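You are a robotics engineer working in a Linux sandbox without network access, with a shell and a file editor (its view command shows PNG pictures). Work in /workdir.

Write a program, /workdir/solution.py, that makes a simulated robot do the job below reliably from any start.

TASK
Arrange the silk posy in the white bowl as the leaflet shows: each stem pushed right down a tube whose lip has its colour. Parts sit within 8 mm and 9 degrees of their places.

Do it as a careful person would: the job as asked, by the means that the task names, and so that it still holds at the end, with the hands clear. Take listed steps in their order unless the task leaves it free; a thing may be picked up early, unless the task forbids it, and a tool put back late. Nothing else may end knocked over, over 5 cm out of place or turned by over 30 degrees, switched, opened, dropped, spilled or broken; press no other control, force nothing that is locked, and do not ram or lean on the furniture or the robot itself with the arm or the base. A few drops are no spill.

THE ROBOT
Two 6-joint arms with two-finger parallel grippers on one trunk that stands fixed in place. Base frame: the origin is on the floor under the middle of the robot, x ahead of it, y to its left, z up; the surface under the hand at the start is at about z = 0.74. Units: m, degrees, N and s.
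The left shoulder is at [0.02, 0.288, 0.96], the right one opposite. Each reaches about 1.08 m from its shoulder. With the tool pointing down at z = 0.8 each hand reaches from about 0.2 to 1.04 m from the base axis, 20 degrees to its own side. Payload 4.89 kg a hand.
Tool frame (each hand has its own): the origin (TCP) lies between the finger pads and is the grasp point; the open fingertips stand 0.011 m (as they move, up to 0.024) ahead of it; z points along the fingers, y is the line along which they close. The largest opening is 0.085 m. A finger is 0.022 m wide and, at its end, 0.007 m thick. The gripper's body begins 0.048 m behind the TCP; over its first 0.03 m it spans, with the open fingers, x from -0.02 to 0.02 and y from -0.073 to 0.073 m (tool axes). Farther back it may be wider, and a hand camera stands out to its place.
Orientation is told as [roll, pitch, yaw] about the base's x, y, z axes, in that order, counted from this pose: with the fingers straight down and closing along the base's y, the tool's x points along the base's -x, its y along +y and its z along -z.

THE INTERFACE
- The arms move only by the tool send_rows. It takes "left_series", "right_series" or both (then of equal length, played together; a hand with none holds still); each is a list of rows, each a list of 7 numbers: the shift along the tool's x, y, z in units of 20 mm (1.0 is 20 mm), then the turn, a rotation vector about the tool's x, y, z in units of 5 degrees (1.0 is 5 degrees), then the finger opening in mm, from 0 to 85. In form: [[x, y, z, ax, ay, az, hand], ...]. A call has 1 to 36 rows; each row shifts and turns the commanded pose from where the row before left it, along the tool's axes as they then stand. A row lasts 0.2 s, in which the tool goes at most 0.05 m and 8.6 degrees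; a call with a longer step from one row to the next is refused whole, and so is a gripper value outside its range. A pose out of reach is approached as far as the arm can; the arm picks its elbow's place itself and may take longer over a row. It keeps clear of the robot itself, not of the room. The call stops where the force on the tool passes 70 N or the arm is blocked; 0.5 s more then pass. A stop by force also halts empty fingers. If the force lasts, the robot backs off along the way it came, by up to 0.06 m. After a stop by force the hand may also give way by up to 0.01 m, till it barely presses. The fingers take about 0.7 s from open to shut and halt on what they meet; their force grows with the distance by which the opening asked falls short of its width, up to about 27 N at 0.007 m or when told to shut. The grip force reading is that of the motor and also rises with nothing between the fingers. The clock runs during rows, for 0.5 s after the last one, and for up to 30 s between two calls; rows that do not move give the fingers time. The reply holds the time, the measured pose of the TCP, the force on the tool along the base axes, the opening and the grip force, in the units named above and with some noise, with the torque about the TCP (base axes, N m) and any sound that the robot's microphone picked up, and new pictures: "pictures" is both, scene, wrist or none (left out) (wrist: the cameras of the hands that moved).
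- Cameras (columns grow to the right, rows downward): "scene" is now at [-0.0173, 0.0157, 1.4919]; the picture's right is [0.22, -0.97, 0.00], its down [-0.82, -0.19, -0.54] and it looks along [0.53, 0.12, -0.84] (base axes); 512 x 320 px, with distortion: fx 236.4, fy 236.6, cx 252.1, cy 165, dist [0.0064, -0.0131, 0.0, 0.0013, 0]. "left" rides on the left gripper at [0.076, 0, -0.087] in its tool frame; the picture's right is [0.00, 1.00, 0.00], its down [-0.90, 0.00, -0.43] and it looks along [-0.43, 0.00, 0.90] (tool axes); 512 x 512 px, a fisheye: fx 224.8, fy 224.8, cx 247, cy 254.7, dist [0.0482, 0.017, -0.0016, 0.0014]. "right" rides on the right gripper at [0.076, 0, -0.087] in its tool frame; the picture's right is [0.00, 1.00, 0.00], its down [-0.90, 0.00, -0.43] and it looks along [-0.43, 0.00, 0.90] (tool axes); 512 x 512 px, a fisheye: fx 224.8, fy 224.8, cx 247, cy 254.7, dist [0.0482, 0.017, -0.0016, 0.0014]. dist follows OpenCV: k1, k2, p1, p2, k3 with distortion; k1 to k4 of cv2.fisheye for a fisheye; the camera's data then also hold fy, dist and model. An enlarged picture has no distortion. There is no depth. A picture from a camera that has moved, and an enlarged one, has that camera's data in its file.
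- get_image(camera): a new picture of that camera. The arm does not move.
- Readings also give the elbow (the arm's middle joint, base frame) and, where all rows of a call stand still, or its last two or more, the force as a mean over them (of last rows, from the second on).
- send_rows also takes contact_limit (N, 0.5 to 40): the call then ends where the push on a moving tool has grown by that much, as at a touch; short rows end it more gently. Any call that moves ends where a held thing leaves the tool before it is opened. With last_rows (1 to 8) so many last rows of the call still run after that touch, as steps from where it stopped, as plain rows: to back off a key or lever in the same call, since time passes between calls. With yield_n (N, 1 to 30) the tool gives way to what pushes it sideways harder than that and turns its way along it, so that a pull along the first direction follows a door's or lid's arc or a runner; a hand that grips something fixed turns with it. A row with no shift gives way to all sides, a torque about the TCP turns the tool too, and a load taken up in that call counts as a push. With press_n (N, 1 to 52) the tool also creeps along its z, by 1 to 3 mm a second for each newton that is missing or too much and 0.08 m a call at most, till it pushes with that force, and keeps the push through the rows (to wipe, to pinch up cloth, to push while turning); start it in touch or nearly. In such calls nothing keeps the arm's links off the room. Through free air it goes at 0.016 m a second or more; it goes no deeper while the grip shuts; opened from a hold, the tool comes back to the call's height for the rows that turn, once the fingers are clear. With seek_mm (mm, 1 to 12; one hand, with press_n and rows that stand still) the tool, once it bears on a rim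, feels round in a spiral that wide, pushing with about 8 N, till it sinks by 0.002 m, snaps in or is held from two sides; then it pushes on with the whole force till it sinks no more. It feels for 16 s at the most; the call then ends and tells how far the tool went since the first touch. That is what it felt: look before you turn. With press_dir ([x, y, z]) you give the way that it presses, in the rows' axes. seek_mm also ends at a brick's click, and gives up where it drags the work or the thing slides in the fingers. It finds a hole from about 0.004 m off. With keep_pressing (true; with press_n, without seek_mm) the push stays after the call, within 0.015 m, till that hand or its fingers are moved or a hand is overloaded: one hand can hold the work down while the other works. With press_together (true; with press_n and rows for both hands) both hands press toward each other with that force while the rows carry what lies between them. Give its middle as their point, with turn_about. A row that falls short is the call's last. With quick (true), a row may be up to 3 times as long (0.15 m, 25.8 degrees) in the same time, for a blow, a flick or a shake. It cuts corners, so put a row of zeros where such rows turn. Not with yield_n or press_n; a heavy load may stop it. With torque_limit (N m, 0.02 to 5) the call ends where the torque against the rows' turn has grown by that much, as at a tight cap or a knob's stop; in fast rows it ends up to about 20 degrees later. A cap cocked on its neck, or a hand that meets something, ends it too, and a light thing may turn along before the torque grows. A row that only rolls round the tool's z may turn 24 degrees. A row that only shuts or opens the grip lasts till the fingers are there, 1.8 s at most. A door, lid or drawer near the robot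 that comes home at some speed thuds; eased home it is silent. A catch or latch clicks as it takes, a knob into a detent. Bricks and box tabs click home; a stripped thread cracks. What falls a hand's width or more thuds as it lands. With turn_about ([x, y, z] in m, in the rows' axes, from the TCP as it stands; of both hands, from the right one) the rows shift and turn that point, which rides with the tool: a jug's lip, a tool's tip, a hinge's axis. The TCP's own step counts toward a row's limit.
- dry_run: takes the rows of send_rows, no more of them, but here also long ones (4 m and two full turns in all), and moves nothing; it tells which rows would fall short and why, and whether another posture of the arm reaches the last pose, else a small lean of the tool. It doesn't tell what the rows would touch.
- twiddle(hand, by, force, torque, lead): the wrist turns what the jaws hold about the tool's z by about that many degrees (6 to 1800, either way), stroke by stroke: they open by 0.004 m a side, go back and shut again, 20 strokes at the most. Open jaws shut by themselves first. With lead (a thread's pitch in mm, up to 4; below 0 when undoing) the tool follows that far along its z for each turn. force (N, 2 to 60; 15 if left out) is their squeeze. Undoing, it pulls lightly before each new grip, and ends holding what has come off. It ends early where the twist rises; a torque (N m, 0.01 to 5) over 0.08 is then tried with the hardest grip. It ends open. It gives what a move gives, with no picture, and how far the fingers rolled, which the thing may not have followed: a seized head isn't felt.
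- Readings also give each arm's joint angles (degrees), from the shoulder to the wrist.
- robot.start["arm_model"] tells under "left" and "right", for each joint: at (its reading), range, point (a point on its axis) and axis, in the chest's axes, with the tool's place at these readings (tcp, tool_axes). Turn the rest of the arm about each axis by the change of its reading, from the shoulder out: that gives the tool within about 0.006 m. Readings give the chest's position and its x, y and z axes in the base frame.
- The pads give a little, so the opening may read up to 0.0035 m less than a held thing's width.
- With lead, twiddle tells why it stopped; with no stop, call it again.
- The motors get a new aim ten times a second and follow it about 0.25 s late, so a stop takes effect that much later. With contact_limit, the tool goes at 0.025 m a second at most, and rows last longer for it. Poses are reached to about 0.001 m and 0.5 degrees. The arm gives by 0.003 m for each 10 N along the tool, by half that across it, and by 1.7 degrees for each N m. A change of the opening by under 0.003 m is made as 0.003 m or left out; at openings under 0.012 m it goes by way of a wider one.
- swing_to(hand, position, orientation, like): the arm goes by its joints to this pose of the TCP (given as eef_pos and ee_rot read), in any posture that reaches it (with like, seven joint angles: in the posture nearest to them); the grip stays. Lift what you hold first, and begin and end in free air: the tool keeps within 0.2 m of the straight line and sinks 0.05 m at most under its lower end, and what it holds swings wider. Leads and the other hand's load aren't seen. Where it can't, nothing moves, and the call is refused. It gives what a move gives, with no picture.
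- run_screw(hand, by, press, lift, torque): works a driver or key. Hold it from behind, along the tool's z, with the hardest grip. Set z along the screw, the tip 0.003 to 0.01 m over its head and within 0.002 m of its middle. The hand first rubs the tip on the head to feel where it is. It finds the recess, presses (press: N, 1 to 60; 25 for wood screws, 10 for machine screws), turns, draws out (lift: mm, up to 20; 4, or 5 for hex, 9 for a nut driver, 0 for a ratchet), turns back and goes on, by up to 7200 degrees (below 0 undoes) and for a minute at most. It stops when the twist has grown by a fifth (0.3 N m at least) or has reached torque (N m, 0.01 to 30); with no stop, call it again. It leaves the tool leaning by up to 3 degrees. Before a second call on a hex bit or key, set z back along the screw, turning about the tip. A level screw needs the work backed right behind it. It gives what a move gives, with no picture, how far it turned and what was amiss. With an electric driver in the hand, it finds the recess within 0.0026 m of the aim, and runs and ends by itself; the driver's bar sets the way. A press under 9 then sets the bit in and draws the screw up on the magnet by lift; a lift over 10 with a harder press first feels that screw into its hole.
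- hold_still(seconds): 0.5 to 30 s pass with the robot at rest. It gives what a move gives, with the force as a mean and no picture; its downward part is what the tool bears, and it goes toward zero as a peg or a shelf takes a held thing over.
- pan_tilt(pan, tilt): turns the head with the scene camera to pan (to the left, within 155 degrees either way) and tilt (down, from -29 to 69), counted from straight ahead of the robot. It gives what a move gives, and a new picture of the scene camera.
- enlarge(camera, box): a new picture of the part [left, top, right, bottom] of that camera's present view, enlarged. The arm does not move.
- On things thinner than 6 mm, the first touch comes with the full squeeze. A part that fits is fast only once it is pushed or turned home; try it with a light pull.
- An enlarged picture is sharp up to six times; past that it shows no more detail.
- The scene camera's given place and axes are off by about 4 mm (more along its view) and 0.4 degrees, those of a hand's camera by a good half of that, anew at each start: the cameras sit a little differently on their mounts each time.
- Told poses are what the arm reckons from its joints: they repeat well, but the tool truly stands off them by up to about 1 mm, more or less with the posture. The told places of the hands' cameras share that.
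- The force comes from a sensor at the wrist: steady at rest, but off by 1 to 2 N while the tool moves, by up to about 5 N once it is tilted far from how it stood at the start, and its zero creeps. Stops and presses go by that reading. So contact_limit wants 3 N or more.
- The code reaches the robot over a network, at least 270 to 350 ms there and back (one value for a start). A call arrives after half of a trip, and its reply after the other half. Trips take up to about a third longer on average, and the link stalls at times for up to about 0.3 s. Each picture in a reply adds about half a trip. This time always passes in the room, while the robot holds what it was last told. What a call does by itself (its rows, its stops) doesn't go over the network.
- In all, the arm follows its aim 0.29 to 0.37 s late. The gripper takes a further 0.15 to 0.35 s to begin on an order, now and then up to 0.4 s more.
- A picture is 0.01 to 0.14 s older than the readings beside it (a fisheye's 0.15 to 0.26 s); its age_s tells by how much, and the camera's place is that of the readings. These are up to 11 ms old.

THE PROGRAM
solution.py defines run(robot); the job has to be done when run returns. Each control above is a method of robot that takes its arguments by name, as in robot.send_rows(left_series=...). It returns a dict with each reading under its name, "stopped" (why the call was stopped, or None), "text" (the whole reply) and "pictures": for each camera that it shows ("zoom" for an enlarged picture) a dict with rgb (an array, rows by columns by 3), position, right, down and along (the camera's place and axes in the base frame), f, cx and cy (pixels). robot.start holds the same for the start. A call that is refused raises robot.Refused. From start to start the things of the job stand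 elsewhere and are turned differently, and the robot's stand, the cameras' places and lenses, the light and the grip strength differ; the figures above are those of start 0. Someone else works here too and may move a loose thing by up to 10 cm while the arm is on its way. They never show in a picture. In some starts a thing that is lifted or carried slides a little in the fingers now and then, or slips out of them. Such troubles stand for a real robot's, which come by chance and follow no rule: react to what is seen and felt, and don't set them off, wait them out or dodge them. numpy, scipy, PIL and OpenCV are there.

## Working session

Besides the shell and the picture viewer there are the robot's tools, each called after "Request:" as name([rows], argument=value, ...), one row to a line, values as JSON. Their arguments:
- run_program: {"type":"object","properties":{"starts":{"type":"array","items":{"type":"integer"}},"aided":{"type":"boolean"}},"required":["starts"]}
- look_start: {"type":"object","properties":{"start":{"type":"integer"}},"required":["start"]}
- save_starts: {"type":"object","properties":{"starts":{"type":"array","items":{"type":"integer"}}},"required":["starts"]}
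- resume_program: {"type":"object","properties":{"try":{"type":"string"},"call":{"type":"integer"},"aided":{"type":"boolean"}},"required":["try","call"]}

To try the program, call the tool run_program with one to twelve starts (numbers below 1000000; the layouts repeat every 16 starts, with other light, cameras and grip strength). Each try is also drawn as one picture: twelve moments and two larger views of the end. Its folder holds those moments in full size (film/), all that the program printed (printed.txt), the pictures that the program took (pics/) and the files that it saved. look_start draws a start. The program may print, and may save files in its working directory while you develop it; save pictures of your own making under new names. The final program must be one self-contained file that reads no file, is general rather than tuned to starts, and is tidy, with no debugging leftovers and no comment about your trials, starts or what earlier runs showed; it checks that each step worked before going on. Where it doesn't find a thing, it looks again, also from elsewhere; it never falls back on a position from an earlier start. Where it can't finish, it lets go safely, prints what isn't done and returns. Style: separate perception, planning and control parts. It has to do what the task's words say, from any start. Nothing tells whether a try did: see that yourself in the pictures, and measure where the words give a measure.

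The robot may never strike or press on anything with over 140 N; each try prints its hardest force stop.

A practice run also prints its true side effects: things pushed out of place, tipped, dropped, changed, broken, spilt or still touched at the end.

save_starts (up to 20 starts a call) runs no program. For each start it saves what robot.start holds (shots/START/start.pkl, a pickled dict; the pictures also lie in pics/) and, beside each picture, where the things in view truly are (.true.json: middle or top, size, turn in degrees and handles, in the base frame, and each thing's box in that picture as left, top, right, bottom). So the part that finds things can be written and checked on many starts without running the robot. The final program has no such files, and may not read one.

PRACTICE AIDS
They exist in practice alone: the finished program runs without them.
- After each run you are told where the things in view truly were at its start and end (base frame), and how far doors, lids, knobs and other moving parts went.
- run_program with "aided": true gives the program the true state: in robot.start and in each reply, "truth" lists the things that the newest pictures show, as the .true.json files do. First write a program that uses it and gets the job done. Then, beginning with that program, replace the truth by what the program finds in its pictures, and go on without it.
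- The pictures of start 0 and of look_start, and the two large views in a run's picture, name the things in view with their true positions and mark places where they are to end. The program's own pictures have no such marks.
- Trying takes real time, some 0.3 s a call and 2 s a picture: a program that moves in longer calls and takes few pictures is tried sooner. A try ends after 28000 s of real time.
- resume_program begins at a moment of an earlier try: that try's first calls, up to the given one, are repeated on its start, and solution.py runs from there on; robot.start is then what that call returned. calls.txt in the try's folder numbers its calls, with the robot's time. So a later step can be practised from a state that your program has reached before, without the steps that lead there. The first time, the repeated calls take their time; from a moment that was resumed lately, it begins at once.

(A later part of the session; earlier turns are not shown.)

```bash
cd /workdir && sed -n '420,520p' src/b_vision.py && sed -n 1,280p src/c_planning.py
```

```text
    template = TEMPLATES[stem.kind]
    usable = [template.usable(view, stem, None) for view in views]
    return template.fit(views, usable, stem.tip[None], stem.axis[None])[0, Template.HEAD] > 0.5


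def find_table(views):
    """The cells of the table top."""
    wood = evidence(views, "wood", CELLS) > 0.5
    rows, columns = (ndimage.binary_fill_holes(wood.mean(axis) > 0.6 * wood.mean(axis).max()) for axis in (1, 0))
    return np.outer(rows, columns)


def find_clutter(views, scene):
    """Places at the back of the table where something bigger than a flower stands."""
    behind = ndimage.binary_erosion(scene.table.any(0), iterations=5) & (CELLS[..., 0] > scene.bowl.x + 0.16)
    if scene.leaflet:
        behind &= np.abs(scene.leaflet.local(CELLS)[..., 1]) > LEAFLET_WIDTH / 2 + 0.06
    covered = behind & (evidence(views, "wood", CELLS, 1.0) < 0.25)
    return CELLS[::5, ::5][ndimage.binary_opening(covered, np.ones((9, 13)), border_value=1)[::5, ::5]]


def head_candidates(views, scene, region, kinds):
    """Kinds and places that have the head's colour, over the head's size, in all views."""
    heights = np.arange(0.75, 0.89, 0.01)
    points = CELLS[region] + UP * (heights[:, None, None] - TABLE)
    clear = [view.shows(points) for view in views]
    for view, mask in zip(views, clear):
        mask[mask] = ~hidden(view, points[mask], scene)
    seen = np.sum(clear, 0)
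    for kind in kinds:
        total = np.zeros(seen.shape)
        for view, mask in zip(views, clear):
            total[mask] += np.nan_to_num(view.sample(kind.colour, points[mask]))
        volume = np.zeros((len(heights), *region.shape))
        volume[:, region] = total / (seen + 0.5)
        size = 2 * int(0.3 * kind.width / CELL) + 1
        volume = ndimage.uniform_filter(volume, (1, size, size)) - 0.7 * ndimage.uniform_filter(volume, (1, 21, 21))
        for _ in range(3 * kind.count + 3):
            k, i, j = np.unravel_index(volume.argmax(), volume.shape)
            if volume[k, i, j] < 0.3:
                break
            yield kind, CELLS[i, j] + UP * (heights[k] - TABLE)
            volume[max(k - 3, 0):k + 4, length(CELLS - CELLS[i, j]) < 0.02] = 0


def stems_from_head(views, kind, head, scene):
    """The stems that fit best with their head near that place."""
    rise = np.linspace(-0.5, 1, 3000)
    axes = heading(np.arange(len(rise)) * 137.508) * np.sqrt(1 - rise ** 2)[:, None] + UP * rise[:, None]
    axes = axes[head[2] - rise * kind.head > TABLE - 0.03]
    points = head - axes[:, None] * (kind.head - np.linspace(0.005, kind.bare, 8))[:, None]
    fit = pooled([np.where(hidden(view, points, scene), np.nan, view.sample("stick", points)) for view in views], 0.3).mean(1)
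    guesses = []
    while len(guesses) < 3 and fit.max() > 0.4:
        axis = axes[fit.argmax()]
        guesses.append(Stem(kind, head - axis * kind.head, axis))
        fit[angle_between(axes, axis) < 25] = 0
    if head[2] > TABLE + 0.6 * kind.head:
        guesses.append(Stem(kind, np.append(head[:2], HOLE_BOTTOM), UP))
    return [refine_stem(views, guess, scene, 0.004, 7) for guess in guesses]


def is_supported(stem, scene):
    """Whether a stem can rest like that: lying, leaning on something low, or standing at a block."""
    if stem.is_upright:
        return scene.is_at_block(stem.tip, 0.015)
    return TABLE - 0.03 < stem.tip[2] < BLOCK_TOP + 0.015 and stem.head[2] < 0.83


def is_ghost(views, stem, others):
    """Whether nearly all of the stem's image belongs to the other stems."""
    if not others:
        return False
    centres, radii = spheres_of(others)
    points = stem.at(np.linspace(0, stem.kind.length, 20))
    taken = []
    for view in views:
        miss = length(np.cross((centres - view.place)[:, None], unit(points - view.place)))
        taken.append(np.where(view.shows(points), np.any(miss < radii[:, None] + 0.002, 0), np.nan))
    return pooled(taken, 1).mean() > 0.7 or any(length(stem.head - other.head) < 0.012 for other in others)


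def find_stems(views, scene, region, kinds=KINDS):
    """The loose stems over that region of the table, the clearest first."""
    found = []
    for kind, head in head_candidates(views, scene, region, kinds):
        found += stems_from_head([view for view in views if view.shows(head)], kind, head, scene)
    found = [refine_stem(views, stem, scene, 0.002) for stem in found if stem.score > 0.3]
    stems = []
    for stem in sorted(found, key=lambda stem: -stem.score):
        if stem.score > 0.3 and is_supported(stem, scene) and not is_ghost(views, stem, stems + scene.posy()):
            stems.append(stem)
    return stems


# =============================================================================
# Planning
# =============================================================================

CAMERA_PLACE = np.array([0.076, 0, -0.087])  # in the tool's axes
CAMERA_AXES = frame([-0.43, 0, 0.9], Y)
CAMERA_SIGHT = unit([-0.12, 0, 1])           # where it sees well past the fingers
APPROACH = 0.07                              # from so far back the hand comes straight on
LIFT = 0.16                                  # so far it carries a stem straight off
WIDE = 0.085                                 # the largest opening
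RELEASE = 0.014                              # by so much the fingers open to let go
HOVER = 0.014                                # of the tip over the lip, before it goes in
AWKWARD = 6.5                                # the cost of a grip that is better avoided
ROLLS = np.arange(0, 360, 10)


class Kinematics:
    """The joint angles and the links of one arm, for poses of its tool."""

    def __init__(self, model, chest):
        moving = [0, 1, 3, 4, 5, 6]
        points, axes, self.readings, self.limits = (np.array(model[k])[moving] for k in ("point", "axis", "at", "range"))
        tool = pose(np.array(model["tool_axes"]).T, model["tcp"] + chest)
        points, fingers, side = points + chest, tool[:3, 2], axes[1]
        self.base = points[0]
        self.upper, self.fore = length(np.cross(np.diff(points[1:4], axis=0), side))
        self.hand = (tool[:3, 3] - points[4]) @ fingers
        wrist = tool[:3, 3] - self.hand * fingers
        self.link, self.offset = length(wrist - points[4]), (wrist - self.base) @ side
        self.signs = np.sign(dot(axes, np.array([UP, side, side, side, np.cross(fingers, side), fingers])))
        self.zero = self.solve(tool)[0]
        self.failures = []  # poses that have led to trouble

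    def solve(self, poses):
        """The arm's angles, and the places of its elbow, the end of its forearm and its wrist joints."""
        x, y, z, place = np.moveaxis(poses[..., :3, :], -1, 0)
        wrist = place - self.hand * z - self.base
        bearing = np.arctan2(wrist[..., 1], wrist[..., 0]) - np.arcsin(np.clip(self.offset / length(wrist[..., :2]), -1, 1))
        out = heading(np.degrees(bearing))
        side = np.cross(UP, out)
        link = unit(np.cross(z, side))
        end = wrist - self.link * link - self.offset * side
        bend = np.arccos(np.clip((dot(end, end) - self.upper ** 2 - self.fore ** 2) / (2 * self.upper * self.fore), -1, 1))
        lean = (np.arctan2(dot(end, out), end[..., 2])
                - np.arctan2(self.fore * np.sin(bend), self.upper + self.fore * np.cos(bend)))
        angles = [bearing, lean, bend, np.pi / 2 - np.arctan2(link[..., 2], dot(link, out)) - lean - bend,
                  np.arcsin(np.clip(dot(z, side), -1, 1)), np.arctan2(dot(y, link), -dot(x, link))]
        elbow = self.upper * (out * np.sin(lean)[..., None] + UP * np.cos(lean)[..., None])
        return np.degrees(np.stack(angles, -1)), self.base + np.stack([elbow, end, end + self.offset * side, wrist], -2)

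    def joints(self, poses):
        joints = self.readings + self.signs * (self.solve(poses)[0] - self.zero)
        joints[..., 5] = (joints[..., 5] + 180) % 360 - 180
        return joints

    def slack(self, poses):
        """By about how many degrees the arm keeps off its limits and its singular postures."""
        angles, places = self.solve(poses)
        joints = self.joints(poses)
        return np.min([np.minimum(joints - self.limits[:, 0], self.limits[:, 1] - joints).min(-1) - 4,
                       angles[..., 1] + 46, angles[..., 2] - 14, 157 - angles[..., 2], 68 - np.abs(angles[..., 4]),
                       400 * (length((places[..., 3, :] - self.base)[..., :2]) - 0.18)], 0)

    def strain(self, poses):
        """The cost of a pose for the arm. Poses like those that have led to trouble cost more."""
        slack = self.slack(poses)
        cost = np.where(slack > 0, ramp(slack, 15, 0) ** 2 + (tilt(poses) / 45) ** 2, np.inf)
        for failure in self.failures:
            apart = length(np.swapaxes(poses - failure, -1, -2))
            cost = cost + 1.5 * ramp(apart[..., 3], 0.04, 0) * ramp(apart[..., :3].max(-1), 0.8, 0)
        return cost

    def spheres(self, poses):
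        """Spheres round the links, from the shoulder to the hand."""
        elbow, end, link, wrist = np.moveaxis(self.solve(poses)[1], -2, 0)
        centres = [self.base + (elbow - self.base) * share + link - end for share in np.linspace(0, 1, 6)]
        centres += [elbow + (end - elbow) * share for share in np.linspace(0, 1, 6)] + [link, wrist]
        centres += [backed(poses, distance)[..., :3, 3] for distance in (0.19, 0.15)]
        return np.stack(centres, -2), np.array([0.1] + [0.075] * 6 + [0.06] * 7 + [0.05] * 2)

    def between(self, start, goal, stride=0.04):
        """Poses on a straight way, with the last joint turning evenly inside its range."""
        first, last = self.joints(np.array([start, goal]))[:, 5]
        count = int(length(goal[:3, 3] - start[:3, 3]) / stride) + 1
        while True:
            share = np.linspace(0, 1, count + 1)
            blend = start + (goal - start) * share[:, None, None]
            poses = pose(frame(blend[:, :3, 2], X + 0.3 * UP), blend[:, :3, 3])
            roll = self.signs[5] * (first + (last - first) * share - self.joints(poses)[:, 5])
            poses = poses @ pose(turn(UP, roll[:, None]), np.zeros(3))
            largest = np.degrees(Rotation.from_matrix((np.linalg.inv(poses[:-1]) @ poses[1:])[:, :3, :3]).magnitude().max())
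            if largest < 8 or count > 90:
                return poses
            count = int(count * largest / 8) + 1


@cache
def hand_points(gap):
    """Points all over the outside of the hand, in the tool's axes."""
    points = []
    for low, high in hand_boxes(gap):
        counts = np.ceil((high - low) / (0.011 if high[2] > 0 else 0.027)).astype(int) + 1
        box = grid(*map(np.linspace, low, high, counts)).reshape(-1, 3)
        points.append(box[box_distance(box, low, high) > -1e-6])
    return np.vstack(points)


def clearance(centres, radii, gap, approach):
    """The least distance from the hand, and the space it comes through, to spheres in the tool's axes."""
    return np.min([(box_distance(centres, low - approach * UP, high) - radii).min(-1, initial=1)
                   for low, high in hand_boxes(gap)], 0)


def body_of(arm, tool):
    """Spheres that fill an arm and its hand, with the tool at that pose."""
    points = carried(tool, hand_points(arm.gap))
    return [arm.kinematics.spheres(tool), (points, np.full(len(points), 0.004))]


def parked_mate(arm):
    return body_of(arm.mate, arm.mate.rest)


class Obstacles:
    """The fixed things of a scene, together with some stems and the body of the other arm."""

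    def __init__(self, scene, stems=(), body=(), solid=True):
        self.scene, self.solid = scene, solid
        parts = [spheres_of(stems), *body]
        if solid and scene.bowl:
            parts.append((scene.bowl.lips(), np.full(len(TUBES), 0.007)))
        if solid and scene.clutter is not None:
            parts.append((scene.clutter + 0.04 * UP, np.full(len(scene.clutter), 0.03)))
        self.centres, self.radii = (np.concatenate(part) for part in zip(*parts))

    def solid_distance(self, points, table=True):
        if not self.solid:
            return np.ones(points.shape[:-1])
        scene, height = self.scene, points[..., 2]
        distances = [np.maximum(points[..., 0] - 0.15, height - 0.88)] + [height - TABLE] * table
        for block in scene.blocks:
            top = np.array([BLOCK_HALF, BLOCK_HALF, BLOCK_TOP - TABLE])
            distances.append(box_distance(block.local(points), -top, top))
        if scene.leaflet:
            local = scene.leaflet.local(points)
            distances.append(np.max([local @ LEAFLET_FACE, np.abs(local[..., 1]) - LEAFLET_WIDTH / 2, height - LEAFLET_TOP], 0))
        if scene.bowl:
            radius = length((points - scene.bowl.centre)[..., :2])
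            flare = np.interp(height, [TABLE, 0.755, 0.775, BOWL_RIM], [0.058, 0.072, 0.08, BOWL_RADIUS])
            distances.append(np.maximum(radius - flare, height - 0.808))
        return np.min(distances, 0)

    def near(self, points, reach):
        low, high = points.reshape(-1, 3).min(0), points.reshape(-1, 3).max(0)
        keep = box_distance(self.centres, low, high) < reach + self.radii
        return self.centres[keep], self.radii[keep]

    def room_for_spheres(self, centres, radii, table=True):
        """The least distance from each set of spheres to the obstacles."""
        others, sizes = self.near(centres, 0.07 + radii.max())
        apart = (length(centres[..., None, :] - others) - sizes).min(-1, initial=1)
        return (np.minimum(self.solid_distance(centres, table), apart) - radii).min(-1)

    def room_for_hand(self, poses, gap, approach=0.0):
        """The least distance from the hand to the obstacles, also while it comes on from behind."""
        points = carried(poses, hand_points(gap))
        centres, radii = self.near(points, 0.03 + approach)
        return np.minimum(self.solid_distance(points).min(-1), clearance(within(poses, centres), radii, gap, approach))

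    def room_for_arm(self, arm, poses, gap, approach=0.0):
        """The same for the whole arm, and for the hand beside its own shoulder."""
        centres, radii = arm.kinematics.spheres(poses)
        links = self.room_for_spheres(centres[..., 2:, :], radii[2:]) - 0.005
        shoulder = clearance(within(poses, centres[..., :4, :]), radii[:4], gap, approach)
        return np.min([self.room_for_hand(poses, gap, approach), links, shoulder], 0)


def crowding(room, least, enough):
    """The cost of a clearance: nothing where it is enough, 4 at the least that will do."""
    return np.where(room >= least, 4 * ramp(room, enough, least) ** 2, np.inf)


def cheapest(costs, surcharge, batch=100):
    """The index and the cost of the best choice. Surcharges are dear to compute, so they are asked
    for only while they can still matter."""
    order, best = np.argsort(costs), (None, np.inf)
    for start in range(0, np.isfinite(costs).sum(), batch):
        part = order[start:start + batch]
        if costs[part[0]] >= best[1]:
            break
        totals = costs[part] + surcharge(part)
        if totals.min() < best[1]:
            best = part[totals.argmin()], totals.min()
    return best


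# ----- ways and viewpoints ---------------------------------------------------

def plan_way(arm, goal, obstacles):
    """The corners of a free way to the goal, or None."""
    def room(poses):
        result = obstacles.room_for_arm(arm, poses, arm.gap)
        if arm.held:
            centres, radii = arm.held.spheres()
            result = np.minimum(result, obstacles.room_for_spheres(carried(poses, centres), radii))
        return result

    def along(corners):
        return np.vstack([arm.kinematics.between(a, b, 0.025) for a, b in zip([arm.pose] + corners, corners)])

    def surcharge(part):
        poses = along(ways[part[0]])
        if arm.kinematics.slack(poses).min() < min(0, slack_at_ends - 1):
            return np.inf
        return crowding(room(poses).min(), min(0.008, room_at_ends - 0.003), room_at_ends - 0.002)

    ends = np.array([arm.pose, goal])
    room_at_ends, slack_at_ends = min(room(ends).min(), 0.03), arm.kinematics.slack(ends).min()
    straight, ways = along([goal]), [[goal]]
    for height, pull, shares in product((0.93, 0.99, 1.05, 1.11, 1.18), (0, 0.12), product((0, 0.3), (0.7, 1))):
        corners = straight[np.round(np.array(shares) * (len(straight) - 1)).astype(int)]
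        inward = unit((arm.rest - corners)[:, :3, 3] * [1, 1, 0])
        corners = shifted(corners, UP * np.maximum(height - corners[:, 2:3, 3], 0) + pull * inward)
        ways.append([corner for corner in corners if length((ends - corner)[:, :3, 3]).min() > 0.005] + [goal])
    lengths = [length(np.diff(np.array([arm.pose] + way)[:, :3, 3], axis=0)).sum() + 0.1 * len(way) for way in ways]
    index, _ = cheapest(2 * np.array(lengths), surcharge, 1)
    return None if index is None else ways[index]


def plan_viewpoint(arm, target, sight, obstacles, after, distances=(0.23, 0.28, 0.34)):
    """A pose from which the arm's camera looks at the target in that direction, or None."""
    axes = frame(sight, heading(ROLLS[::2])) @ frame(CAMERA_SIGHT, X).T
    poses = np.vstack([pose(axes, target - sight * distance - axes @ CAMERA_PLACE) for distance in distances])
    roll = np.abs(arm.kinematics.joints(poses)[:, 5] - arm.kinematics.joints(after)[5])
    costs = arm.kinematics.strain(poses) + roll / 150 + np.repeat(distances, len(axes)) * 15
    index, _ = cheapest(costs, lambda part: crowding(obstacles.room_for_arm(arm, poses[part], WIDE), 0.02, 0.04), 20)
    return None if index is None else poses[index]


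def plan_looks(arm, stem, obstacles):
    """Up to three viewpoints that show a loose stem well, from different sides."""
    line = stem.at(np.linspace(0, stem.kind.length, 8))
    target, lean = line.mean(0), 0.75 if stem.is_upright else 0.5
    sights = [-UP] + [unit(lean * heading(bearing) - UP) for bearing in range(0, 360, 45)]
    rays = line[:, None] - np.array(sights)[:, None, None] * np.arange(0.012, 0.2, 0.008)[:, None]
    seen = (obstacles.room_for_spheres(rays, np.zeros(1)) > 0).mean(1)
    across = unit(np.cross(sights, stem.axis))
    merit, looks = seen + 0.01 * np.cross(sights, stem.axis)[:, 2] ** 2, []
    while len(looks) < 3 and merit.max() > 0.02:
        index = merit.argmax()
        look = plan_viewpoint(arm, target, sights[index], obstacles, looks[-1] if looks else arm.pose)
        merit[index] = 0
        if look is not None:
            looks.append(look)
            merit = np.minimum(merit, seen * (0.1 + angle_between(across, across[index]) / 60))
    return looks


def plan_round(arm, scene):
    """Viewpoints that together show all of the posy."""
    obstacles, looks = Obstacles(scene, scene.posy() + scene.loose, parked_mate(arm)), []
    for sight in [-UP] + [unit(0.5 * heading(bearing) - UP) for bearing in (0, 90, 180, 270)]:
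        look = plan_viewpoint(arm, scene.bowl.centre + 0.14 * UP, sight, obstacles, looks[-1] if looks else arm.pose)
        looks += [] if look is None else [look]
    return looks


# ----- gripping a stem -------------------------------------------------------

@dataclass
class Grip:
    """How a hand is to take a stem."""
    arm: object
    stem: Stem
    pose: np.ndarray
    gap: float               # the opening with which it comes
    cost: float = 0.0
    lift: np.ndarray = None  # the direction in which it leaves
```

```bash
cd /workdir && sed -n '280,560p' src/c_planning.py
```

```text
    lift: np.ndarray = None  # the direction in which it leaves


def hold(kind, place, slant, depth):
    """A stem in the tool's axes: the fingers hold it at that place, at that depth and at that angle."""
    to_tip = X * np.sin(np.radians(slant)) + UP * np.cos(np.radians(slant))
    return Stem(kind, UP * depth + to_tip * place, -to_tip)


def head_hold(kind, slant):
    return hold(kind, kind.head, slant, 0.01)


def setting_hold(kind, depth=0.021):
    """The hold for putting a stem in. A flower is held by its head, which leaves room for its
    neighbours. The blades of a leaf sprig give no firm hold, so that is held by its stick."""
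    return hold(kind, 0.048, kind.slant, depth) if kind is LEAF else head_hold(kind, kind.slant)


def place_held(held):
    """The place along a held stem that lies between the fingertips."""
    return (0.012 * UP - held.tip) @ held.axis


def is_by_head(held):
    return place_held(held) > held.kind.bare


def is_ready(held):
    """Whether a stem can be put in as it is held."""
    if held.kind is LEAF:
        return 0.044 < place_held(held) < LEAF.bare and angle_between(held.axis, setting_hold(LEAF).axis) < 15
    return is_by_head(held)


def width_held(held):
    return held.kind.width if is_by_head(held) else 2 * STICK_RADIUS


def frame_of(stem):
    return pose(frame(stem.axis, np.cross(stem.axis, UP + 0.001 * X)), stem.tip)


def tool_poses(held, stem, rolls=ROLLS):
    """The poses of the tool, rolled about the stem, in which what it holds lies where the stem does."""
    rolled = frame_of(stem) @ pose(turn(UP, rolls[:, None]), np.zeros(3))
    return rolled @ np.linalg.inv(pose(frame(held.axis, Y), held.tip))


def grip_choices(kind):
    """All holds of a kind of stem, each with its opening and its cost."""
    for slant, spare in product((12, 20, 28, 38, 50, 60, 72, 82, 98, -20, -38, -60, -82, -98), (0.02, 0.009)):
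        cost = abs(slant - kind.slant) / 12 + 1.5 * (spare < 0.02) + 3.5 * (kind is LEAF)
        yield head_hold(kind, slant), kind.width + spare, cost
    for depth, gap in product((0.013, 0.016, 0.0185, 0.0205, 0.0225), (0.02, 0.014, 0.01)):
        cost = ((depth - 0.013) / 0.008) ** 2 + ((0.02 - gap) / 0.008) ** 2
        if kind is LEAF and depth > 0.018:
            yield setting_hold(kind, depth), gap, cost - 0.4
        for place, slant in product(np.arange(kind.bare - 0.013, 0.008, -0.01), (58, 70, 82, 94, 106, -58, -70, -82, -94, -106)):
            if (kind.head - place) * np.sin(np.radians(abs(slant))) > kind.width / 2 + 0.012:
                in_the_way = abs(slant) < 80 and not (slant == 70 and kind.head - place > 0.058)
                handy = ((place - kind.head + 0.06) / 0.025) ** 2 + 0.4 * (slant < 0) + 2.5 * in_the_way
                yield hold(kind, place, slant, depth), gap, cost + (3 + 0.3 * handy if kind is LEAF else handy)


@cache
def grip_table(kind):
    """The tool's poses in a stem's own axes for all holds and rolls, with their openings and costs."""
    holds, gaps, costs = zip(*grip_choices(kind))
    stem = Stem(kind, np.zeros(3), X)
    poses = np.linalg.inv(frame_of(stem)) @ np.vstack([tool_poses(held, stem) for held in holds])
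    return poses, np.repeat(gaps, len(ROLLS)), np.repeat(costs, len(ROLLS))


def plan_lift(grip, fixed, loose):
    """The direction in which the stem comes away most freely, and the cost of that."""
    steps = np.concatenate([np.arange(0, 0.03, 0.003), np.linspace(0.03, LIFT, 12)])
    centres, radii = grip.stem.spheres()
    ways = [grip.stem.axis] if grip.stem.is_upright else [UP] + [
        unit(UP + slope * heading(bearing)) for slope in (0.45, 1.1) for bearing in range(0, 360, 30)]

    def cost(index):
        shifts = steps[:, None] * ways[index]
        poses, total = shifted(grip.pose, shifts), 0
        for obstacles, weight in ((fixed, 2500), (loose, 1200)):
            for room in (obstacles.room_for_spheres(centres + shifts[:, None], radii),
                         obstacles.room_for_hand(poses, grip.gap)):
                total += weight * max(min(room[0], 0.003) - room.min() - 0.0005, 0)
        return total + (np.inf if grip.arm.kinematics.slack(poses[-1]) < -2 else 0)

    index, total = cheapest(angle_between(np.array(ways), ways[0]) / 40, lambda part: [cost(i) for i in part], 1)
    return ways[index or 0], total


def plan_grip(arm, stem, scene, neighbours, tubes=()):
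    """The best grip of a loose stem among its neighbours, once those tubes are filled too; or None."""
    poses, gaps, costs = grip_table(stem.kind)
    poses = frame_of(stem) @ poses
    lowest = (poses[:, 2, 3] + 0.0245 * poses[:, 2, 2] - 0.011 * np.abs(poses[:, 2, 0])
              - (gaps / 2 + 0.007) * np.abs(poses[:, 2, 1]))
    keep = (tilt(poses) < 55) & (lowest > TABLE + 0.0005)
    poses, gaps = poses[keep], gaps[keep]
    costs = costs[keep] + arm.kinematics.strain(poses) + (tilt(poses) / 45) ** 2
    costs[arm.kinematics.slack(backed(poses, APPROACH)) < 0] = np.inf
    fixed = Obstacles(scene, scene.posy(tubes) + [other for other in neighbours if other.is_upright], parked_mate(arm))
    loose = Obstacles(scene, neighbours, solid=False)

    def surcharge(part):
        result = np.zeros(len(part))
        for gap in set(gaps[part]):
            same = poses[part][gaps[part] == gap]
            firm, soft = fixed.room_for_arm(arm, same, gap, APPROACH), loose.room_for_hand(same, gap, APPROACH)
            result[gaps[part] == gap] = crowding(firm, 0.0005, 0.0035) + 800 * np.maximum(0.003 - soft, 0)
        return result

    index, cost = cheapest(costs, surcharge)
    if index is None:
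        return None
    grip = Grip(arm, stem, poses[index], gaps[index])
    grip.lift, lifting = plan_lift(grip, fixed, loose)
    grip.cost = cost + lifting
    return grip if np.isfinite(grip.cost) else None


def plan_job(arms, scene):
    """The grip of the stem that is to be taken next, or None. That is one of the kind whose turn it
    is, unless another one has to be put out of the way first."""
    def best_grip(stem, alone=False, tubes=()):
        neighbours = [] if alone else [other for other in scene.loose if other is not stem]
        grips = [grip for arm in arms if (grip := plan_grip(arm, stem, scene, neighbours, tubes))]
        for grip in grips:
            keeps_it = kind is LEAF or is_ready(stem.moved(np.linalg.inv(grip.pose)))
            grip.cost += 3 * (stem.kind is kind and (grip.arm if keeps_it else grip.arm.mate) not in able)
        return min(grips, key=lambda grip: grip.cost + length(stem.head - grip.arm.kinematics.base), default=None)

    def cost(grip):
        return grip.cost if grip else np.inf

    def gets_shut_in(stem):
        if length(stem.at(np.linspace(0, stem.kind.length, 5))[:, :2] - scene.bowl.centre[:2]).min() > 0.19:
            return False
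        later = cost(best_grip(stem, True, scene.free_tubes(kind)))
        return later > AWKWARD and later > cost(best_grip(stem, True)) + 1.5

    def apart(a, b):
        return length(a.spheres()[0][:, None] - b.spheres()[0]).min()

    kind = scene.next_kind()
    able = [arm for arm in arms if plan_insertion(arm, setting_hold(kind), scene)]
    wanted = [stem for stem in scene.loose if gets_shut_in(stem)] or [s for s in scene.loose if s.kind is kind]
    best = min(map(best_grip, wanted), key=cost, default=None)
    if cost(best) > AWKWARD:
        hemmed = [stem for stem in wanted if cost(best_grip(stem, True)) < cost(best) - 2]
        for stem, other in sorted(product(hemmed, scene.loose), key=lambda pair: apart(*pair)):
            if other not in wanted and apart(stem, other) < 0.1 and cost(grip := best_grip(other)) < cost(best) - 2:
                return grip
    return best


# ----- handing over, putting in and putting down -----------------------------

def plan_meeting(holder, scene):
    """Poses in which the holder shows its stem and the other hand looks at it from the side, or None.
    From there that hand can take the head, if the stem is to be handed over."""
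    helper, held, kind = holder.mate, holder.held, holder.held.kind
    side = np.sign((holder if is_by_head(held) else helper).kinematics.base[1])
    view = hold(kind, kind.head - 0.06, 90, 0.02) if is_by_head(held) else head_hold(kind, 38)
    now, choices, costs = held.moved(holder.pose).head, [], []
    for x, y, z, lean, quarter in product((0.44, 0.52), np.arange(-0.18, 0.5, 0.06), (0.91, 0.97, 1.03), (35, 50), (90, -90)):
        head, axis = np.array([x, y, z]), turn(X, -side * lean) @ UP
        stem = Stem(kind, head - axis * kind.head, axis)
        poses = [tool_poses(held, stem), backed(tool_poses(view, stem, ROLLS + quarter), 0.09)]
        if not is_ready(held):
            poses += [backed(poses[0], 0.09), tool_poses(setting_hold(kind), stem, ROLLS + quarter)]
        choices.append(np.stack(poses, 1))
        over_bowl = ramp(length(stem.at(0.06)[:2] - scene.bowl.centre[:2]), 0.24, 0.12)
        far = ramp(max(length(head - arm.kinematics.base) for arm in (holder, helper)), 0.85, 1.05)
        costs.append(np.full(len(ROLLS), 2 * length(head - now) + 5 * z - 3 * x + 3 * over_bowl + 2 * far))
    choices, costs, arms = np.vstack(choices), np.concatenate(costs), [holder, helper] * 2
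    for arm, poses in zip(arms, np.swapaxes(choices, 0, 1)):
        costs += arm.kinematics.strain(poses) * 2 / choices.shape[1]
    obstacles = Obstacles(scene, scene.posy() + scene.loose)
    centres, radii = held.spheres()

    def between_arms(choice):
        """The room that the helper has beside the holder's links, and the holder beside the parked helper."""
        links = Obstacles(scene, body=[holder.kinematics.spheres(pose) for pose in choice[::2]], solid=False)
        return min(links.room_for_arm(helper, choice[1::2], WIDE).min(),
                   Obstacles(scene, body=body_of(holder, choice[0]), solid=False).room_for_arm(helper, choice[1], WIDE),
                   parked.room_for_arm(holder, choice[0], holder.gap))

    def surcharge(part):
        rooms = [obstacles.room_for_arm(arm, poses, WIDE) for arm, poses in zip(arms, np.swapaxes(choices[part], 0, 1))]
        rooms.append(obstacles.room_for_spheres(carried(choices[part, 0], centres), radii))
        return crowding(np.min(rooms, 0), 0.015, 0.04) + crowding(np.array([*map(between_arms, choices[part])]), 0.008, 0.025)

    parked = Obstacles(scene, body=parked_mate(holder), solid=False)
    index, _ = cheapest(costs, surcharge, 20)
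    return None if index is None else choices[index, :2]


def plan_take(giver, scene):
    """The other hand's grip on the head of the stem that the giver holds by the stick, or None."""
    taker, stem = giver.mate, giver.held.moved(giver.pose)
    kind, gap = stem.kind, stem.kind.width + 0.022
    poses = tool_poses(setting_hold(kind), stem)
    costs = (taker.kinematics.strain(poses) + taker.kinematics.strain(backed(poses, APPROACH))
             + (angle_between(poses[:, :3, 1], taker.pose[:3, 1]) / 30) ** 2)
    obstacles = Obstacles(scene, scene.posy() + scene.loose, body_of(giver, giver.pose))

    def surcharge(part):
        rooms = [obstacles.room_for_arm(taker, poses[part], opening, APPROACH) for opening in (gap, kind.width)]
        return crowding(np.min(rooms, 0), 0.001, 0.006)

    index, _ = cheapest(costs, surcharge)
    return None if index is None else Grip(taker, stem, poses[index], gap)


def plan_insertion(arm, held, scene):
    """A free tube for a stem that is held like that, and the tool's roll about it there; or None.
    The tubes that are farthest from the other arm come first."""
    kind = held.kind
    obstacles, rolls, options = Obstacles(scene, scene.posy() + scene.loose, parked_mate(arm)), np.arange(0, 360, 5), []
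    for tube in scene.free_tubes(kind):
        seated = scene.bowl.seated(tube)
        poses = tool_poses(held, seated, rolls)
        above = shifted(poses, seated.axis * (TUBE_DEPTH + HOVER))
        ends = [poses, above, shifted(above, UP * 0.04), backed(poses, APPROACH)]
        room = np.minimum(obstacles.room_for_arm(arm, poses, width_held(held) + RELEASE, APPROACH),
                          obstacles.room_for_arm(arm, above, width_held(held)))
        wraps = np.ptp([arm.kinematics.joints(end)[:, 5] for end in ends], axis=0) > 90
        lip = scene.bowl.tube(tube)[0]
        sight = np.linspace(lip, carried(above, CAMERA_PLACE[None])[:, 0], 25, axis=1)[:, 4:]
        costs = (np.max([arm.kinematics.strain(end) for end in ends], 0) + crowding(room, 0.001, 0.008)
                 + (obstacles.room_for_spheres(sight, np.zeros(1)) < 0.002) - 12 * length(lip - arm.mate.kinematics.base))
        options += [(cost, tube, roll) for cost, roll in zip(costs[~wraps], rolls[~wraps]) if np.isfinite(cost)]
    return min(options)[1:] if options else None


def plan_put_down(arm, scene):
    """A pose in which the held stem lies at a free place of the table, or None."""
    held, kind = arm.held, arm.held.kind
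    inside = ndimage.binary_erosion(scene.table, iterations=12)
    heads = np.repeat(CELLS[::8, ::8][inside[::8, ::8]], 12, 0) + UP * kind.width / 2
    rise = (kind.width / 2 - STICK_RADIUS) / kind.head
    axes = unit(heading(np.arange(len(heads)) * 30.0) + UP * rise)
    line = heads[:, None] - axes[:, None] * np.linspace(0, kind.head, 5)[:, None]
    costs = (3 * length(heads - held.moved(arm.pose).head) + 3 * ramp(np.abs(heads[:, 1]), 0.3, 0.5)
             + crowding(length(line - scene.bowl.centre).min(1), 0.17, 0.24)
             + np.where(inside[cell_of(line)].all(1), 0, np.inf))
    obstacles, chosen = Obstacles(scene, scene.posy(range(len(TUBES))) + scene.loose, parked_mate(arm)), {}

    def surcharge(part):
        total = crowding(obstacles.room_for_spheres(line[part], np.zeros(1), table=False), 0.03, 0.07)
        for i, index in enumerate(part):
            if np.isfinite(total[i]):
                poses = tool_poses(held, Stem(kind, line[index, -1], axes[index]))
                poses = poses[tilt(poses) < tilt(poses).min() + 12]
                fingertips = carried(poses, hand_points(arm.gap + RELEASE))[..., 2].min(1)
                poses = shifted(poses, UP * np.maximum(TABLE + 0.004 - fingertips, 0.003)[:, None])
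                cost = (arm.kinematics.strain(poses) + arm.kinematics.strain(shifted(poses, UP * APPROACH))
                        + crowding(obstacles.room_for_arm(arm, poses, arm.gap + RELEASE, APPROACH), 0.002, 0.004))
                total[i] += cost.min()
                chosen[index] = poses[cost.argmin()]
        return total

    return chosen.get(cheapest(costs, surcharge)[0])
```

```bash
cd /workdir && cat src/d_control.py
```

```text
# =============================================================================
# Control
# =============================================================================

PATIENCE = 8  # after so many setbacks in a row, a kind of stem is given up


class Trouble(Exception):
    """A step has not gone as planned."""


class Arm:
    """One arm with its hand and its camera."""

    def __init__(self, robot, side):
        self.robot, self.side, self.camera = robot, side, Camera()
        self.kinematics = Kinematics(robot.start["arm_model"][side], np.array(robot.start["chest position"]))
        self.lens = {key: robot.start["pictures"][side][key] for key in ("f", "cx", "cy")}
        self.rest = pose(frame(-UP, -X), [0.42, 0.62 if side == "left" else -0.5, 1.08])
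        self.mate = None    # the other arm
        self.asked = WIDE   # the opening that the fingers are told
        self.held = None    # the stem in the hand, in the tool's axes
        self.read(robot.start)

    def read(self, reply):
        turned = Rotation.from_euler("xyz", reply[self.side + "_ee_rot"], degrees=True).as_matrix()
        self.pose = pose(turned @ frame(-UP, -X), np.array(reply[self.side + "_eef_pos"]))
        self.opening = reply[self.side + "_finger_gap"]

    @property
    def gap(self):
        return round(self.asked or self.opening, 3)

    @property
    def load(self):
        """The held stem in the base frame."""
        return self.held.moved(self.pose)

    def distance_to(self, goal):
        return length(goal[:3, 3] - self.pose[:3, 3])

    def send(self, rows, **options):
        """Plays the rows, and tells whether they were stopped."""
        rows = [[*map(float, row), 1000.0 * self.asked] for row in rows]
        for start in range(0, len(rows), 36):
            try:
                reply = self.robot.send_rows(**{self.side + "_series": rows[start:start + 36]}, **options)
            except self.robot.Refused as refusal:
                raise Trouble(f"a move of the {self.side} hand was refused: {refusal}") from refusal
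            self.read(reply)
            if reply["stopped"]:
                return True
        return False

    def follow(self, poses, **options):
        steps = np.linalg.inv(poses[:-1]) @ poses[1:]
        rows = np.hstack([steps[:, :3, 3] / 0.02, Rotation.from_matrix(steps[:, :3, :3]).as_rotvec(degrees=True) / 5])
        stopped = self.send([*rows, np.zeros(6)], **options)
        if self.held and stopped:
            self.send(np.zeros((2, 6)))
        if self.held and self.opening < 0.002:
            name, self.held = self.held.kind.name, None
            raise Trouble(f"the {name} has slipped out of the {self.side} hand")
        return stopped

    def move(self, goal, stride=0.04):
        """Goes straight to the goal through free air."""
        for _ in range(2):
            if self.follow(self.kinematics.between(self.pose, goal, stride)):
                break
            if self.distance_to(goal) < 0.004:
                return
        self.kinematics.failures.append(goal)
        raise Trouble(f"the {self.side} hand has not reached its goal")

    def touches(self, goal, stride=0.004, force=5):
        """Goes straight towards the goal, and tells whether something has stopped it."""
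        return self.follow(self.kinematics.between(self.pose, goal, stride), contact_limit=force)

    def set_fingers(self, gap):
        self.asked = min(gap, WIDE)
        self.send(np.zeros((3, 6)))

    def let_go(self, gap):
        self.held = None
        self.set_fingers(gap)

    def picture(self, points):
        """An enlarged picture of the part of the camera's view that holds the points."""
        rays = unit(within(self.pose, points) - CAMERA_PLACE) @ CAMERA_AXES
        pixels = unit(rays[:, :2]) * np.arccos(rays[:, 2:]) * self.lens["f"] + [self.lens["cx"], self.lens["cy"]]
        half = np.clip(np.ptp(pixels, axis=0).max() / 2 + 8, 60, 130)
        middle = np.clip((pixels.min(0) + pixels.max(0)) / 2, half + 1, 511 - half)
        box = [int(edge) for edge in (*(middle - half), *(middle + half))]
        return self.robot.enlarge(camera=self.side, box=box)["pictures"]["zoom"]


def around(points, margin):
    """The points together with a margin to all sides."""
    return (np.atleast_2d(points)[:, None] + margin * np.vstack([np.eye(3), -np.eye(3)])).reshape(-1, 3)


class Florist:
    """Does the job, stem by stem."""

    def __init__(self, robot):
        self.arms = left, right = Arm(robot, "left"), Arm(robot, "right")
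        left.mate, right.mate = right, left
        self.scene, self.calibrated = Scene(), False
        self.standpoints = cycle([(0, 0, 0), (-0.03, 0.06, 20), (0.02, -0.06, -20)])

    # ----- getting about -----

    def obstacles(self, arm, but=None):
        stems = self.scene.posy() + [stem for stem in self.scene.loose if stem is not but]
        return Obstacles(self.scene, stems + ([arm.mate.load] if arm.mate.held else []), body_of(arm.mate, arm.mate.pose))

    def travel(self, arm, goal, gap=None):
        arm.asked = gap or arm.asked
        way = plan_way(arm, goal, self.obstacles(arm))
        if way is None:
            raise Trouble(f"there is no free way for the {arm.side} hand")
        for corner in way:
            arm.move(corner)

    def park(self, arm):
        if arm.distance_to(arm.rest) > 0.01:
            self.travel(arm, arm.rest)

    # ----- looking -----

    def look(self, arm, points):
        view = View(arm.picture(points), arm.camera)
        for each in self.arms:
            view.cover_with_hand(each.pose, each.opening)
        view.cover_with_heads(self.scene.posy())
        return view

    def look_from(self, arm, viewpoints, points):
        """Views of the points from those of the viewpoints that the arm gets to."""
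        views = []
        for viewpoint in viewpoints:
            with suppress(Trouble):
                self.travel(arm, viewpoint, WIDE)
                views.append(self.look(arm, points))
        return views

    def look_closely(self, arm, stem):
        self.park(arm.mate)
        return self.look_from(arm, plan_looks(arm, stem, self.obstacles(arm, but=stem)), around(stem.ends, 0.035))

    def survey(self):
        """Views of the whole table from above, each time from somewhat different places."""
        views, (ahead, aside, yaw) = [], next(self.standpoints)
        for arm, rows in zip(self.arms, ((0.62, 0.44, 0.26), (-0.28, -0.1, 0.08))):
            self.park(arm.mate)
            pictures = []
            for x, y in [(0.42, y) for y in rows] + [(0.62, y) for y in rows[::-1]]:
                below, forward = np.array([x + ahead, y + aside, TABLE]), heading(yaw)
                self.travel(arm, pose(frame(-UP, -forward), below + forward * CAMERA_PLACE[0] + 0.32 * UP), WIDE)
                pictures.append(arm.picture(below + np.outer([-0.19, 0.22], forward)))
            if not arm.camera.cast.any():
                arm.camera.cast = colour_cast(pictures)
            views += [View(picture, arm.camera) for picture in pictures]
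        return views

    def calibrate(self):
        """Learns how the cameras sit on the hands, from the lips of the empty bowl."""
        views, middle = [], self.scene.bowl.centre + 0.07 * UP
        for arm, side in zip(self.arms[::-1], (-1, 1)):
            self.park(arm.mate)
            for yaw, pitch, distance in ((0, 0, 0.26), (-100 * side, 0, 0.19), (70 * side, 0, 0.19), (0, -20, 0.19)):
                axes = turn(UP, yaw) @ turn(Y, pitch) @ frame(-UP, -X)
                goal = pose(axes, middle - axes @ (distance * unit([-0.2, 0, 1]) + CAMERA_PLACE))
                if arm.kinematics.slack(goal) > 0 and self.obstacles(arm).room_for_arm(arm, goal, WIDE) > 0.015:
                    views += self.look_from(arm, [goal], around(middle, 0.085))
        bowl = calibrate(views, [arm.camera for arm in self.arms], self.scene.bowl)
        if bowl is None:
            raise Trouble("the lips in the bowl do not show")
        self.scene.bowl, self.calibrated = bowl, True

    def take_stock(self):
        """Finds everything on the table anew."""
        scene, views = self.scene, self.survey()
        rough = search_bowl(views)
        if scene.bowl:
            rough.yaw += 90 * round((scene.bowl.yaw - rough.yaw) / 90)
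        scene.bowl, scene.leaflet = rough, find_leaflet(views)
        if not self.calibrated:
            self.calibrate()
        for view in views:
            view.remount()
            view.cover_with_heads(scene.posy())
        scene.bowl = refine_bowl(views, scene.bowl) or scene.bowl
        scene.table, scene.leaflet, scene.blocks = find_table(views), find_leaflet(views), find_blocks(views)
        scene.clutter = find_clutter(views, scene)
        found = find_stems(views, scene, ndimage.binary_dilation(scene.table, iterations=12))
        scene.loose = [stem for kind in KINDS
                       for stem in [s for s in found if s.kind is kind][:len(scene.free_tubes(kind))]]

    def inspect(self, arm, stem):
        """Measures a loose stem and its neighbours from close by."""
        views = self.look_closely(arm, stem)
        for each in self.scene.loose:
            if each is stem or sum(view.shows(each.at(np.array([0, each.kind.head]))).all() for view in views) >= 2:
                seen = measure_stem(views, each, self.scene) if len(views) >= 2 else None
                if seen:
                    each.tip, each.axis = seen.tip, seen.axis
                elif each is stem:
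                    raise Trouble(f"the {stem.kind.name} is no longer where it was")

    def measure_hold(self, holder):
        """Measures with both cameras how the stem sits in the holder's hand."""
        stem = holder.load
        views = [self.look(arm, around(stem.at(np.array([0, stem.kind.head])), 0.02)) for arm in self.arms]
        seen = measure_held(views, stem)
        if seen is None:
            raise Trouble(f"the {stem.kind.name} does not show in the {holder.side} hand")
        holder.held = seen.moved(np.linalg.inv(holder.pose))

    def review(self, arm, tubes, views):
        """Takes those tubes off the filled ones whose stems show neither in the views nor on a closer look."""
        for tube in sorted(tubes):
            stem = self.scene.bowl.seated(tube)
            if not is_seated(views, stem) and not is_seated(self.look_closely(arm, stem), stem):
                self.scene.filled.remove(tube)
        if not self.scene.filled >= tubes:
            raise Trouble("a stem does not stand in its tube")

    def review_posy(self):
        arm = min(self.arms, key=lambda arm: length(self.scene.bowl.centre - arm.kinematics.base))
        self.park(arm.mate)
        views = self.look_from(arm, plan_round(arm, self.scene), around(self.scene.bowl.centre + 0.14 * UP, 0.13))
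        self.scene.bowl = refine_bowl(views, self.scene.bowl) or self.scene.bowl
        self.review(arm, set(self.scene.filled), views)

    # ----- handling a stem -----

    def choose_grip(self):
        """The next grip, planned on a close look at its stem."""
        scene, inspected = self.scene, []
        while grip := plan_job(self.arms, scene):
            if grip.stem in inspected:
                return grip
            with self.attempt(grip):
                self.inspect(grip.arm, grip.stem)
            inspected.append(grip.stem)
            closer = plan_grip(grip.arm, grip.stem, scene, [stem for stem in scene.loose if stem is not grip.stem])
            if closer and closer.cost < min(grip.cost + 2, AWKWARD):
                return closer
        raise Trouble(f"no {scene.next_kind().name} is to be had")

    @contextmanager
    def attempt(self, grip):
        """Keeps a grip in mind if it leads to trouble, so that another one is preferred next time."""
        try:
            yield
        except Trouble:
            grip.arm.kinematics.failures.append(grip.pose)
            raise

    def grip(self, grip):
        """Closes a hand on a stem. False, with the hand drawn back, if it has not got it."""
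        arm, start = grip.arm, backed(grip.pose, APPROACH)
        self.travel(arm, start, grip.gap)
        arm.move(backed(grip.pose, 0.045))
        if not arm.touches(grip.pose) or arm.distance_to(grip.pose) < 0.003:
            held = grip.stem.moved(np.linalg.inv(arm.pose))
            arm.set_fingers(0)
            if 0.45 * width_held(held) < arm.opening < width_held(held) + 0.004:
                arm.held = held
                return True
            arm.set_fingers(max(grip.gap, arm.opening + 0.006))
        arm.move(start, 0.015)
        return False

    def pick(self, grip):
        arm, name = grip.arm, grip.stem.kind.name
        self.park(arm.mate)
        if not self.grip(grip):
            raise Trouble(f"the {arm.side} hand has not got the {name}")
        if arm.touches(shifted(grip.pose, grip.lift * 0.03), force=12):
            arm.touches(grip.pose)
            arm.let_go(grip.gap)
            arm.move(backed(arm.pose, APPROACH), 0.015)
            raise Trouble(f"the {name} does not come free")
        self.scene.loose.remove(grip.stem)
        arm.move(shifted(grip.pose, grip.lift * LIFT), 0.025)

    def show(self, holder):
        """Brings the hands together and measures the hold."""
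        self.park(holder.mate)
        meeting = plan_meeting(holder, self.scene)
        if meeting is None:
            raise Trouble("there is no room for the hands to meet")
        self.travel(holder, meeting[0])
        self.travel(holder.mate, meeting[1], WIDE)
        self.measure_hold(holder)

    def hand_over(self, giver):
        """Has the other hand take the stem by its head, and returns the arm that holds it then."""
        grip = plan_take(giver, self.scene)
        if grip is None or not self.grip(grip):
            return giver
        giver.let_go(0.022)
        giver.move(backed(giver.pose, 0.09), 0.02)
        giver.set_fingers(WIDE)
        self.measure_hold(grip.arm)
        return grip.arm

    def insert(self, arm):
        """Pushes the held stem right down a tube and lets go. False if it is still in the hand."""
        scene = self.scene
        self.park(arm.mate)
        plan = plan_insertion(arm, arm.held, scene)
        if plan is None:
            raise Trouble(f"the {arm.side} hand cannot bring the {arm.held.kind.name} to a tube")
        tube, roll = plan

        def at_depth(depth):
            seated = scene.bowl.seated(tube)
            return shifted(tool_poses(arm.held, seated, np.array([roll]))[0], seated.axis * (TUBE_DEPTH - depth))

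        above = shifted(at_depth(-HOVER), 0.04 * UP)
        self.travel(arm, above)
        view = self.look(arm, around(scene.bowl.centre + 0.07 * UP, 0.07))
        view.cover_with_heads([arm.load])
        bowl = refine_bowl([view], scene.bowl)
        if bowl is None:
            raise Trouble("the bowl is no longer where it was")
        scene.bowl = bowl
        if arm.touches(at_depth(-HOVER), 0.005) or not self.push_home(arm, at_depth, tube):
            arm.move(at_depth(-HOVER), 0.004)
            arm.move(above, 0.015)
            return False
        arm.let_go(arm.opening + RELEASE)
        scene.filled.add(tube)
        arm.move(backed(arm.pose, APPROACH), 0.01)
        self.review(arm, {tube}, [self.look(arm, around(scene.bowl.seated(tube).ends, 0.03))])
        return True

    def push_home(self, arm, at_depth, tube):
        """Pushes the stem into the tube below it, and tells whether it has met the tube's bottom."""
        arm.move(at_depth(-0.005), 0.003)
        touched = (arm.touches(at_depth(TUBE_DEPTH - 0.006), 0.002, 7)
                   or arm.touches(at_depth(TUBE_DEPTH + 0.007), 0.001, 5))
        depth = (at_depth(0) - arm.pose)[:3, 3] @ self.scene.bowl.tube(tube)[1]
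        return touched and -0.004 < depth - TUBE_DEPTH < 0.005

    def put_down(self, arm):
        """Lays the held stem on a free place of the table."""
        self.park(arm.mate)
        goal = plan_put_down(arm, self.scene)
        if goal is None:
            raise Trouble(f"there is no free place for the {arm.held.kind.name}")
        self.travel(arm, shifted(goal, UP * APPROACH))
        arm.touches(goal, force=4)
        self.scene.loose.append(arm.load)
        arm.let_go(arm.opening + RELEASE)
        arm.move(backed(arm.pose, APPROACH), 0.015)

    def place_next(self):
        """Puts one more stem into the bowl, or else lays one down where it is easier to take."""
        grip = self.choose_grip()
        arm, kind = grip.arm, grip.stem.kind
        with self.attempt(grip):
            self.pick(grip)
            for _ in range(4):
                if kind is not self.scene.next_kind() or (kind is LEAF and not is_ready(arm.held)):
                    return self.put_down(arm)
                self.show(arm)
                if kind is not LEAF and not is_ready(arm.held):
                    arm = self.hand_over(arm)
                if is_ready(arm.held) and self.insert(arm):
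                    return None
            raise Trouble(f"the {kind.name} does not go into its tube")

    # ----- the whole job -----

    def free_hands(self):
        for arm in self.arms:
            if arm.held:
                self.put_down(arm)

    def arrange(self):
        """Fills the tubes, as far as it can, and checks the posy. True if that check has come to its end."""
        scene, in_doubt, setbacks, most = self.scene, True, 0, 0
        while True:
            try:
                if in_doubt:
                    self.free_hands()
                    self.take_stock()
                    in_doubt = False
                if scene.next_kind() is None:
                    self.review_posy()
                    return True
                self.place_next()
            except Trouble as trouble:
                print(f"Looking again: {trouble}.")
                in_doubt = True
            setbacks = 0 if len(scene.filled) > most else setbacks + (1 if in_doubt else 0.5)
            most = max(most, len(scene.filled))
            if setbacks >= PATIENCE:
                if scene.next_kind() is None or not self.calibrated:
                    return False
                scene.given_up.add(scene.next_kind())
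                setbacks = 0

    def withdraw(self):
        """Lets go of what is still held and takes the hands away from the table."""
        for step in (self.free_hands, lambda: self.park(self.arms[0]), lambda: self.park(self.arms[1])):
            try:
                step()
            except Trouble as trouble:
                print(f"While withdrawing: {trouble}.")


def run(robot):
    florist = Florist(robot)
    checked = florist.arrange()
    florist.withdraw()
    missing = [f"{len(tubes)} x {kind.name}" for kind in KINDS if (tubes := florist.scene.free_tubes(kind))]
    missing += [] if checked else ["the last check of the posy"]
    print(f"Not done: {', '.join(missing)}." if missing else "The posy is arranged.")
```

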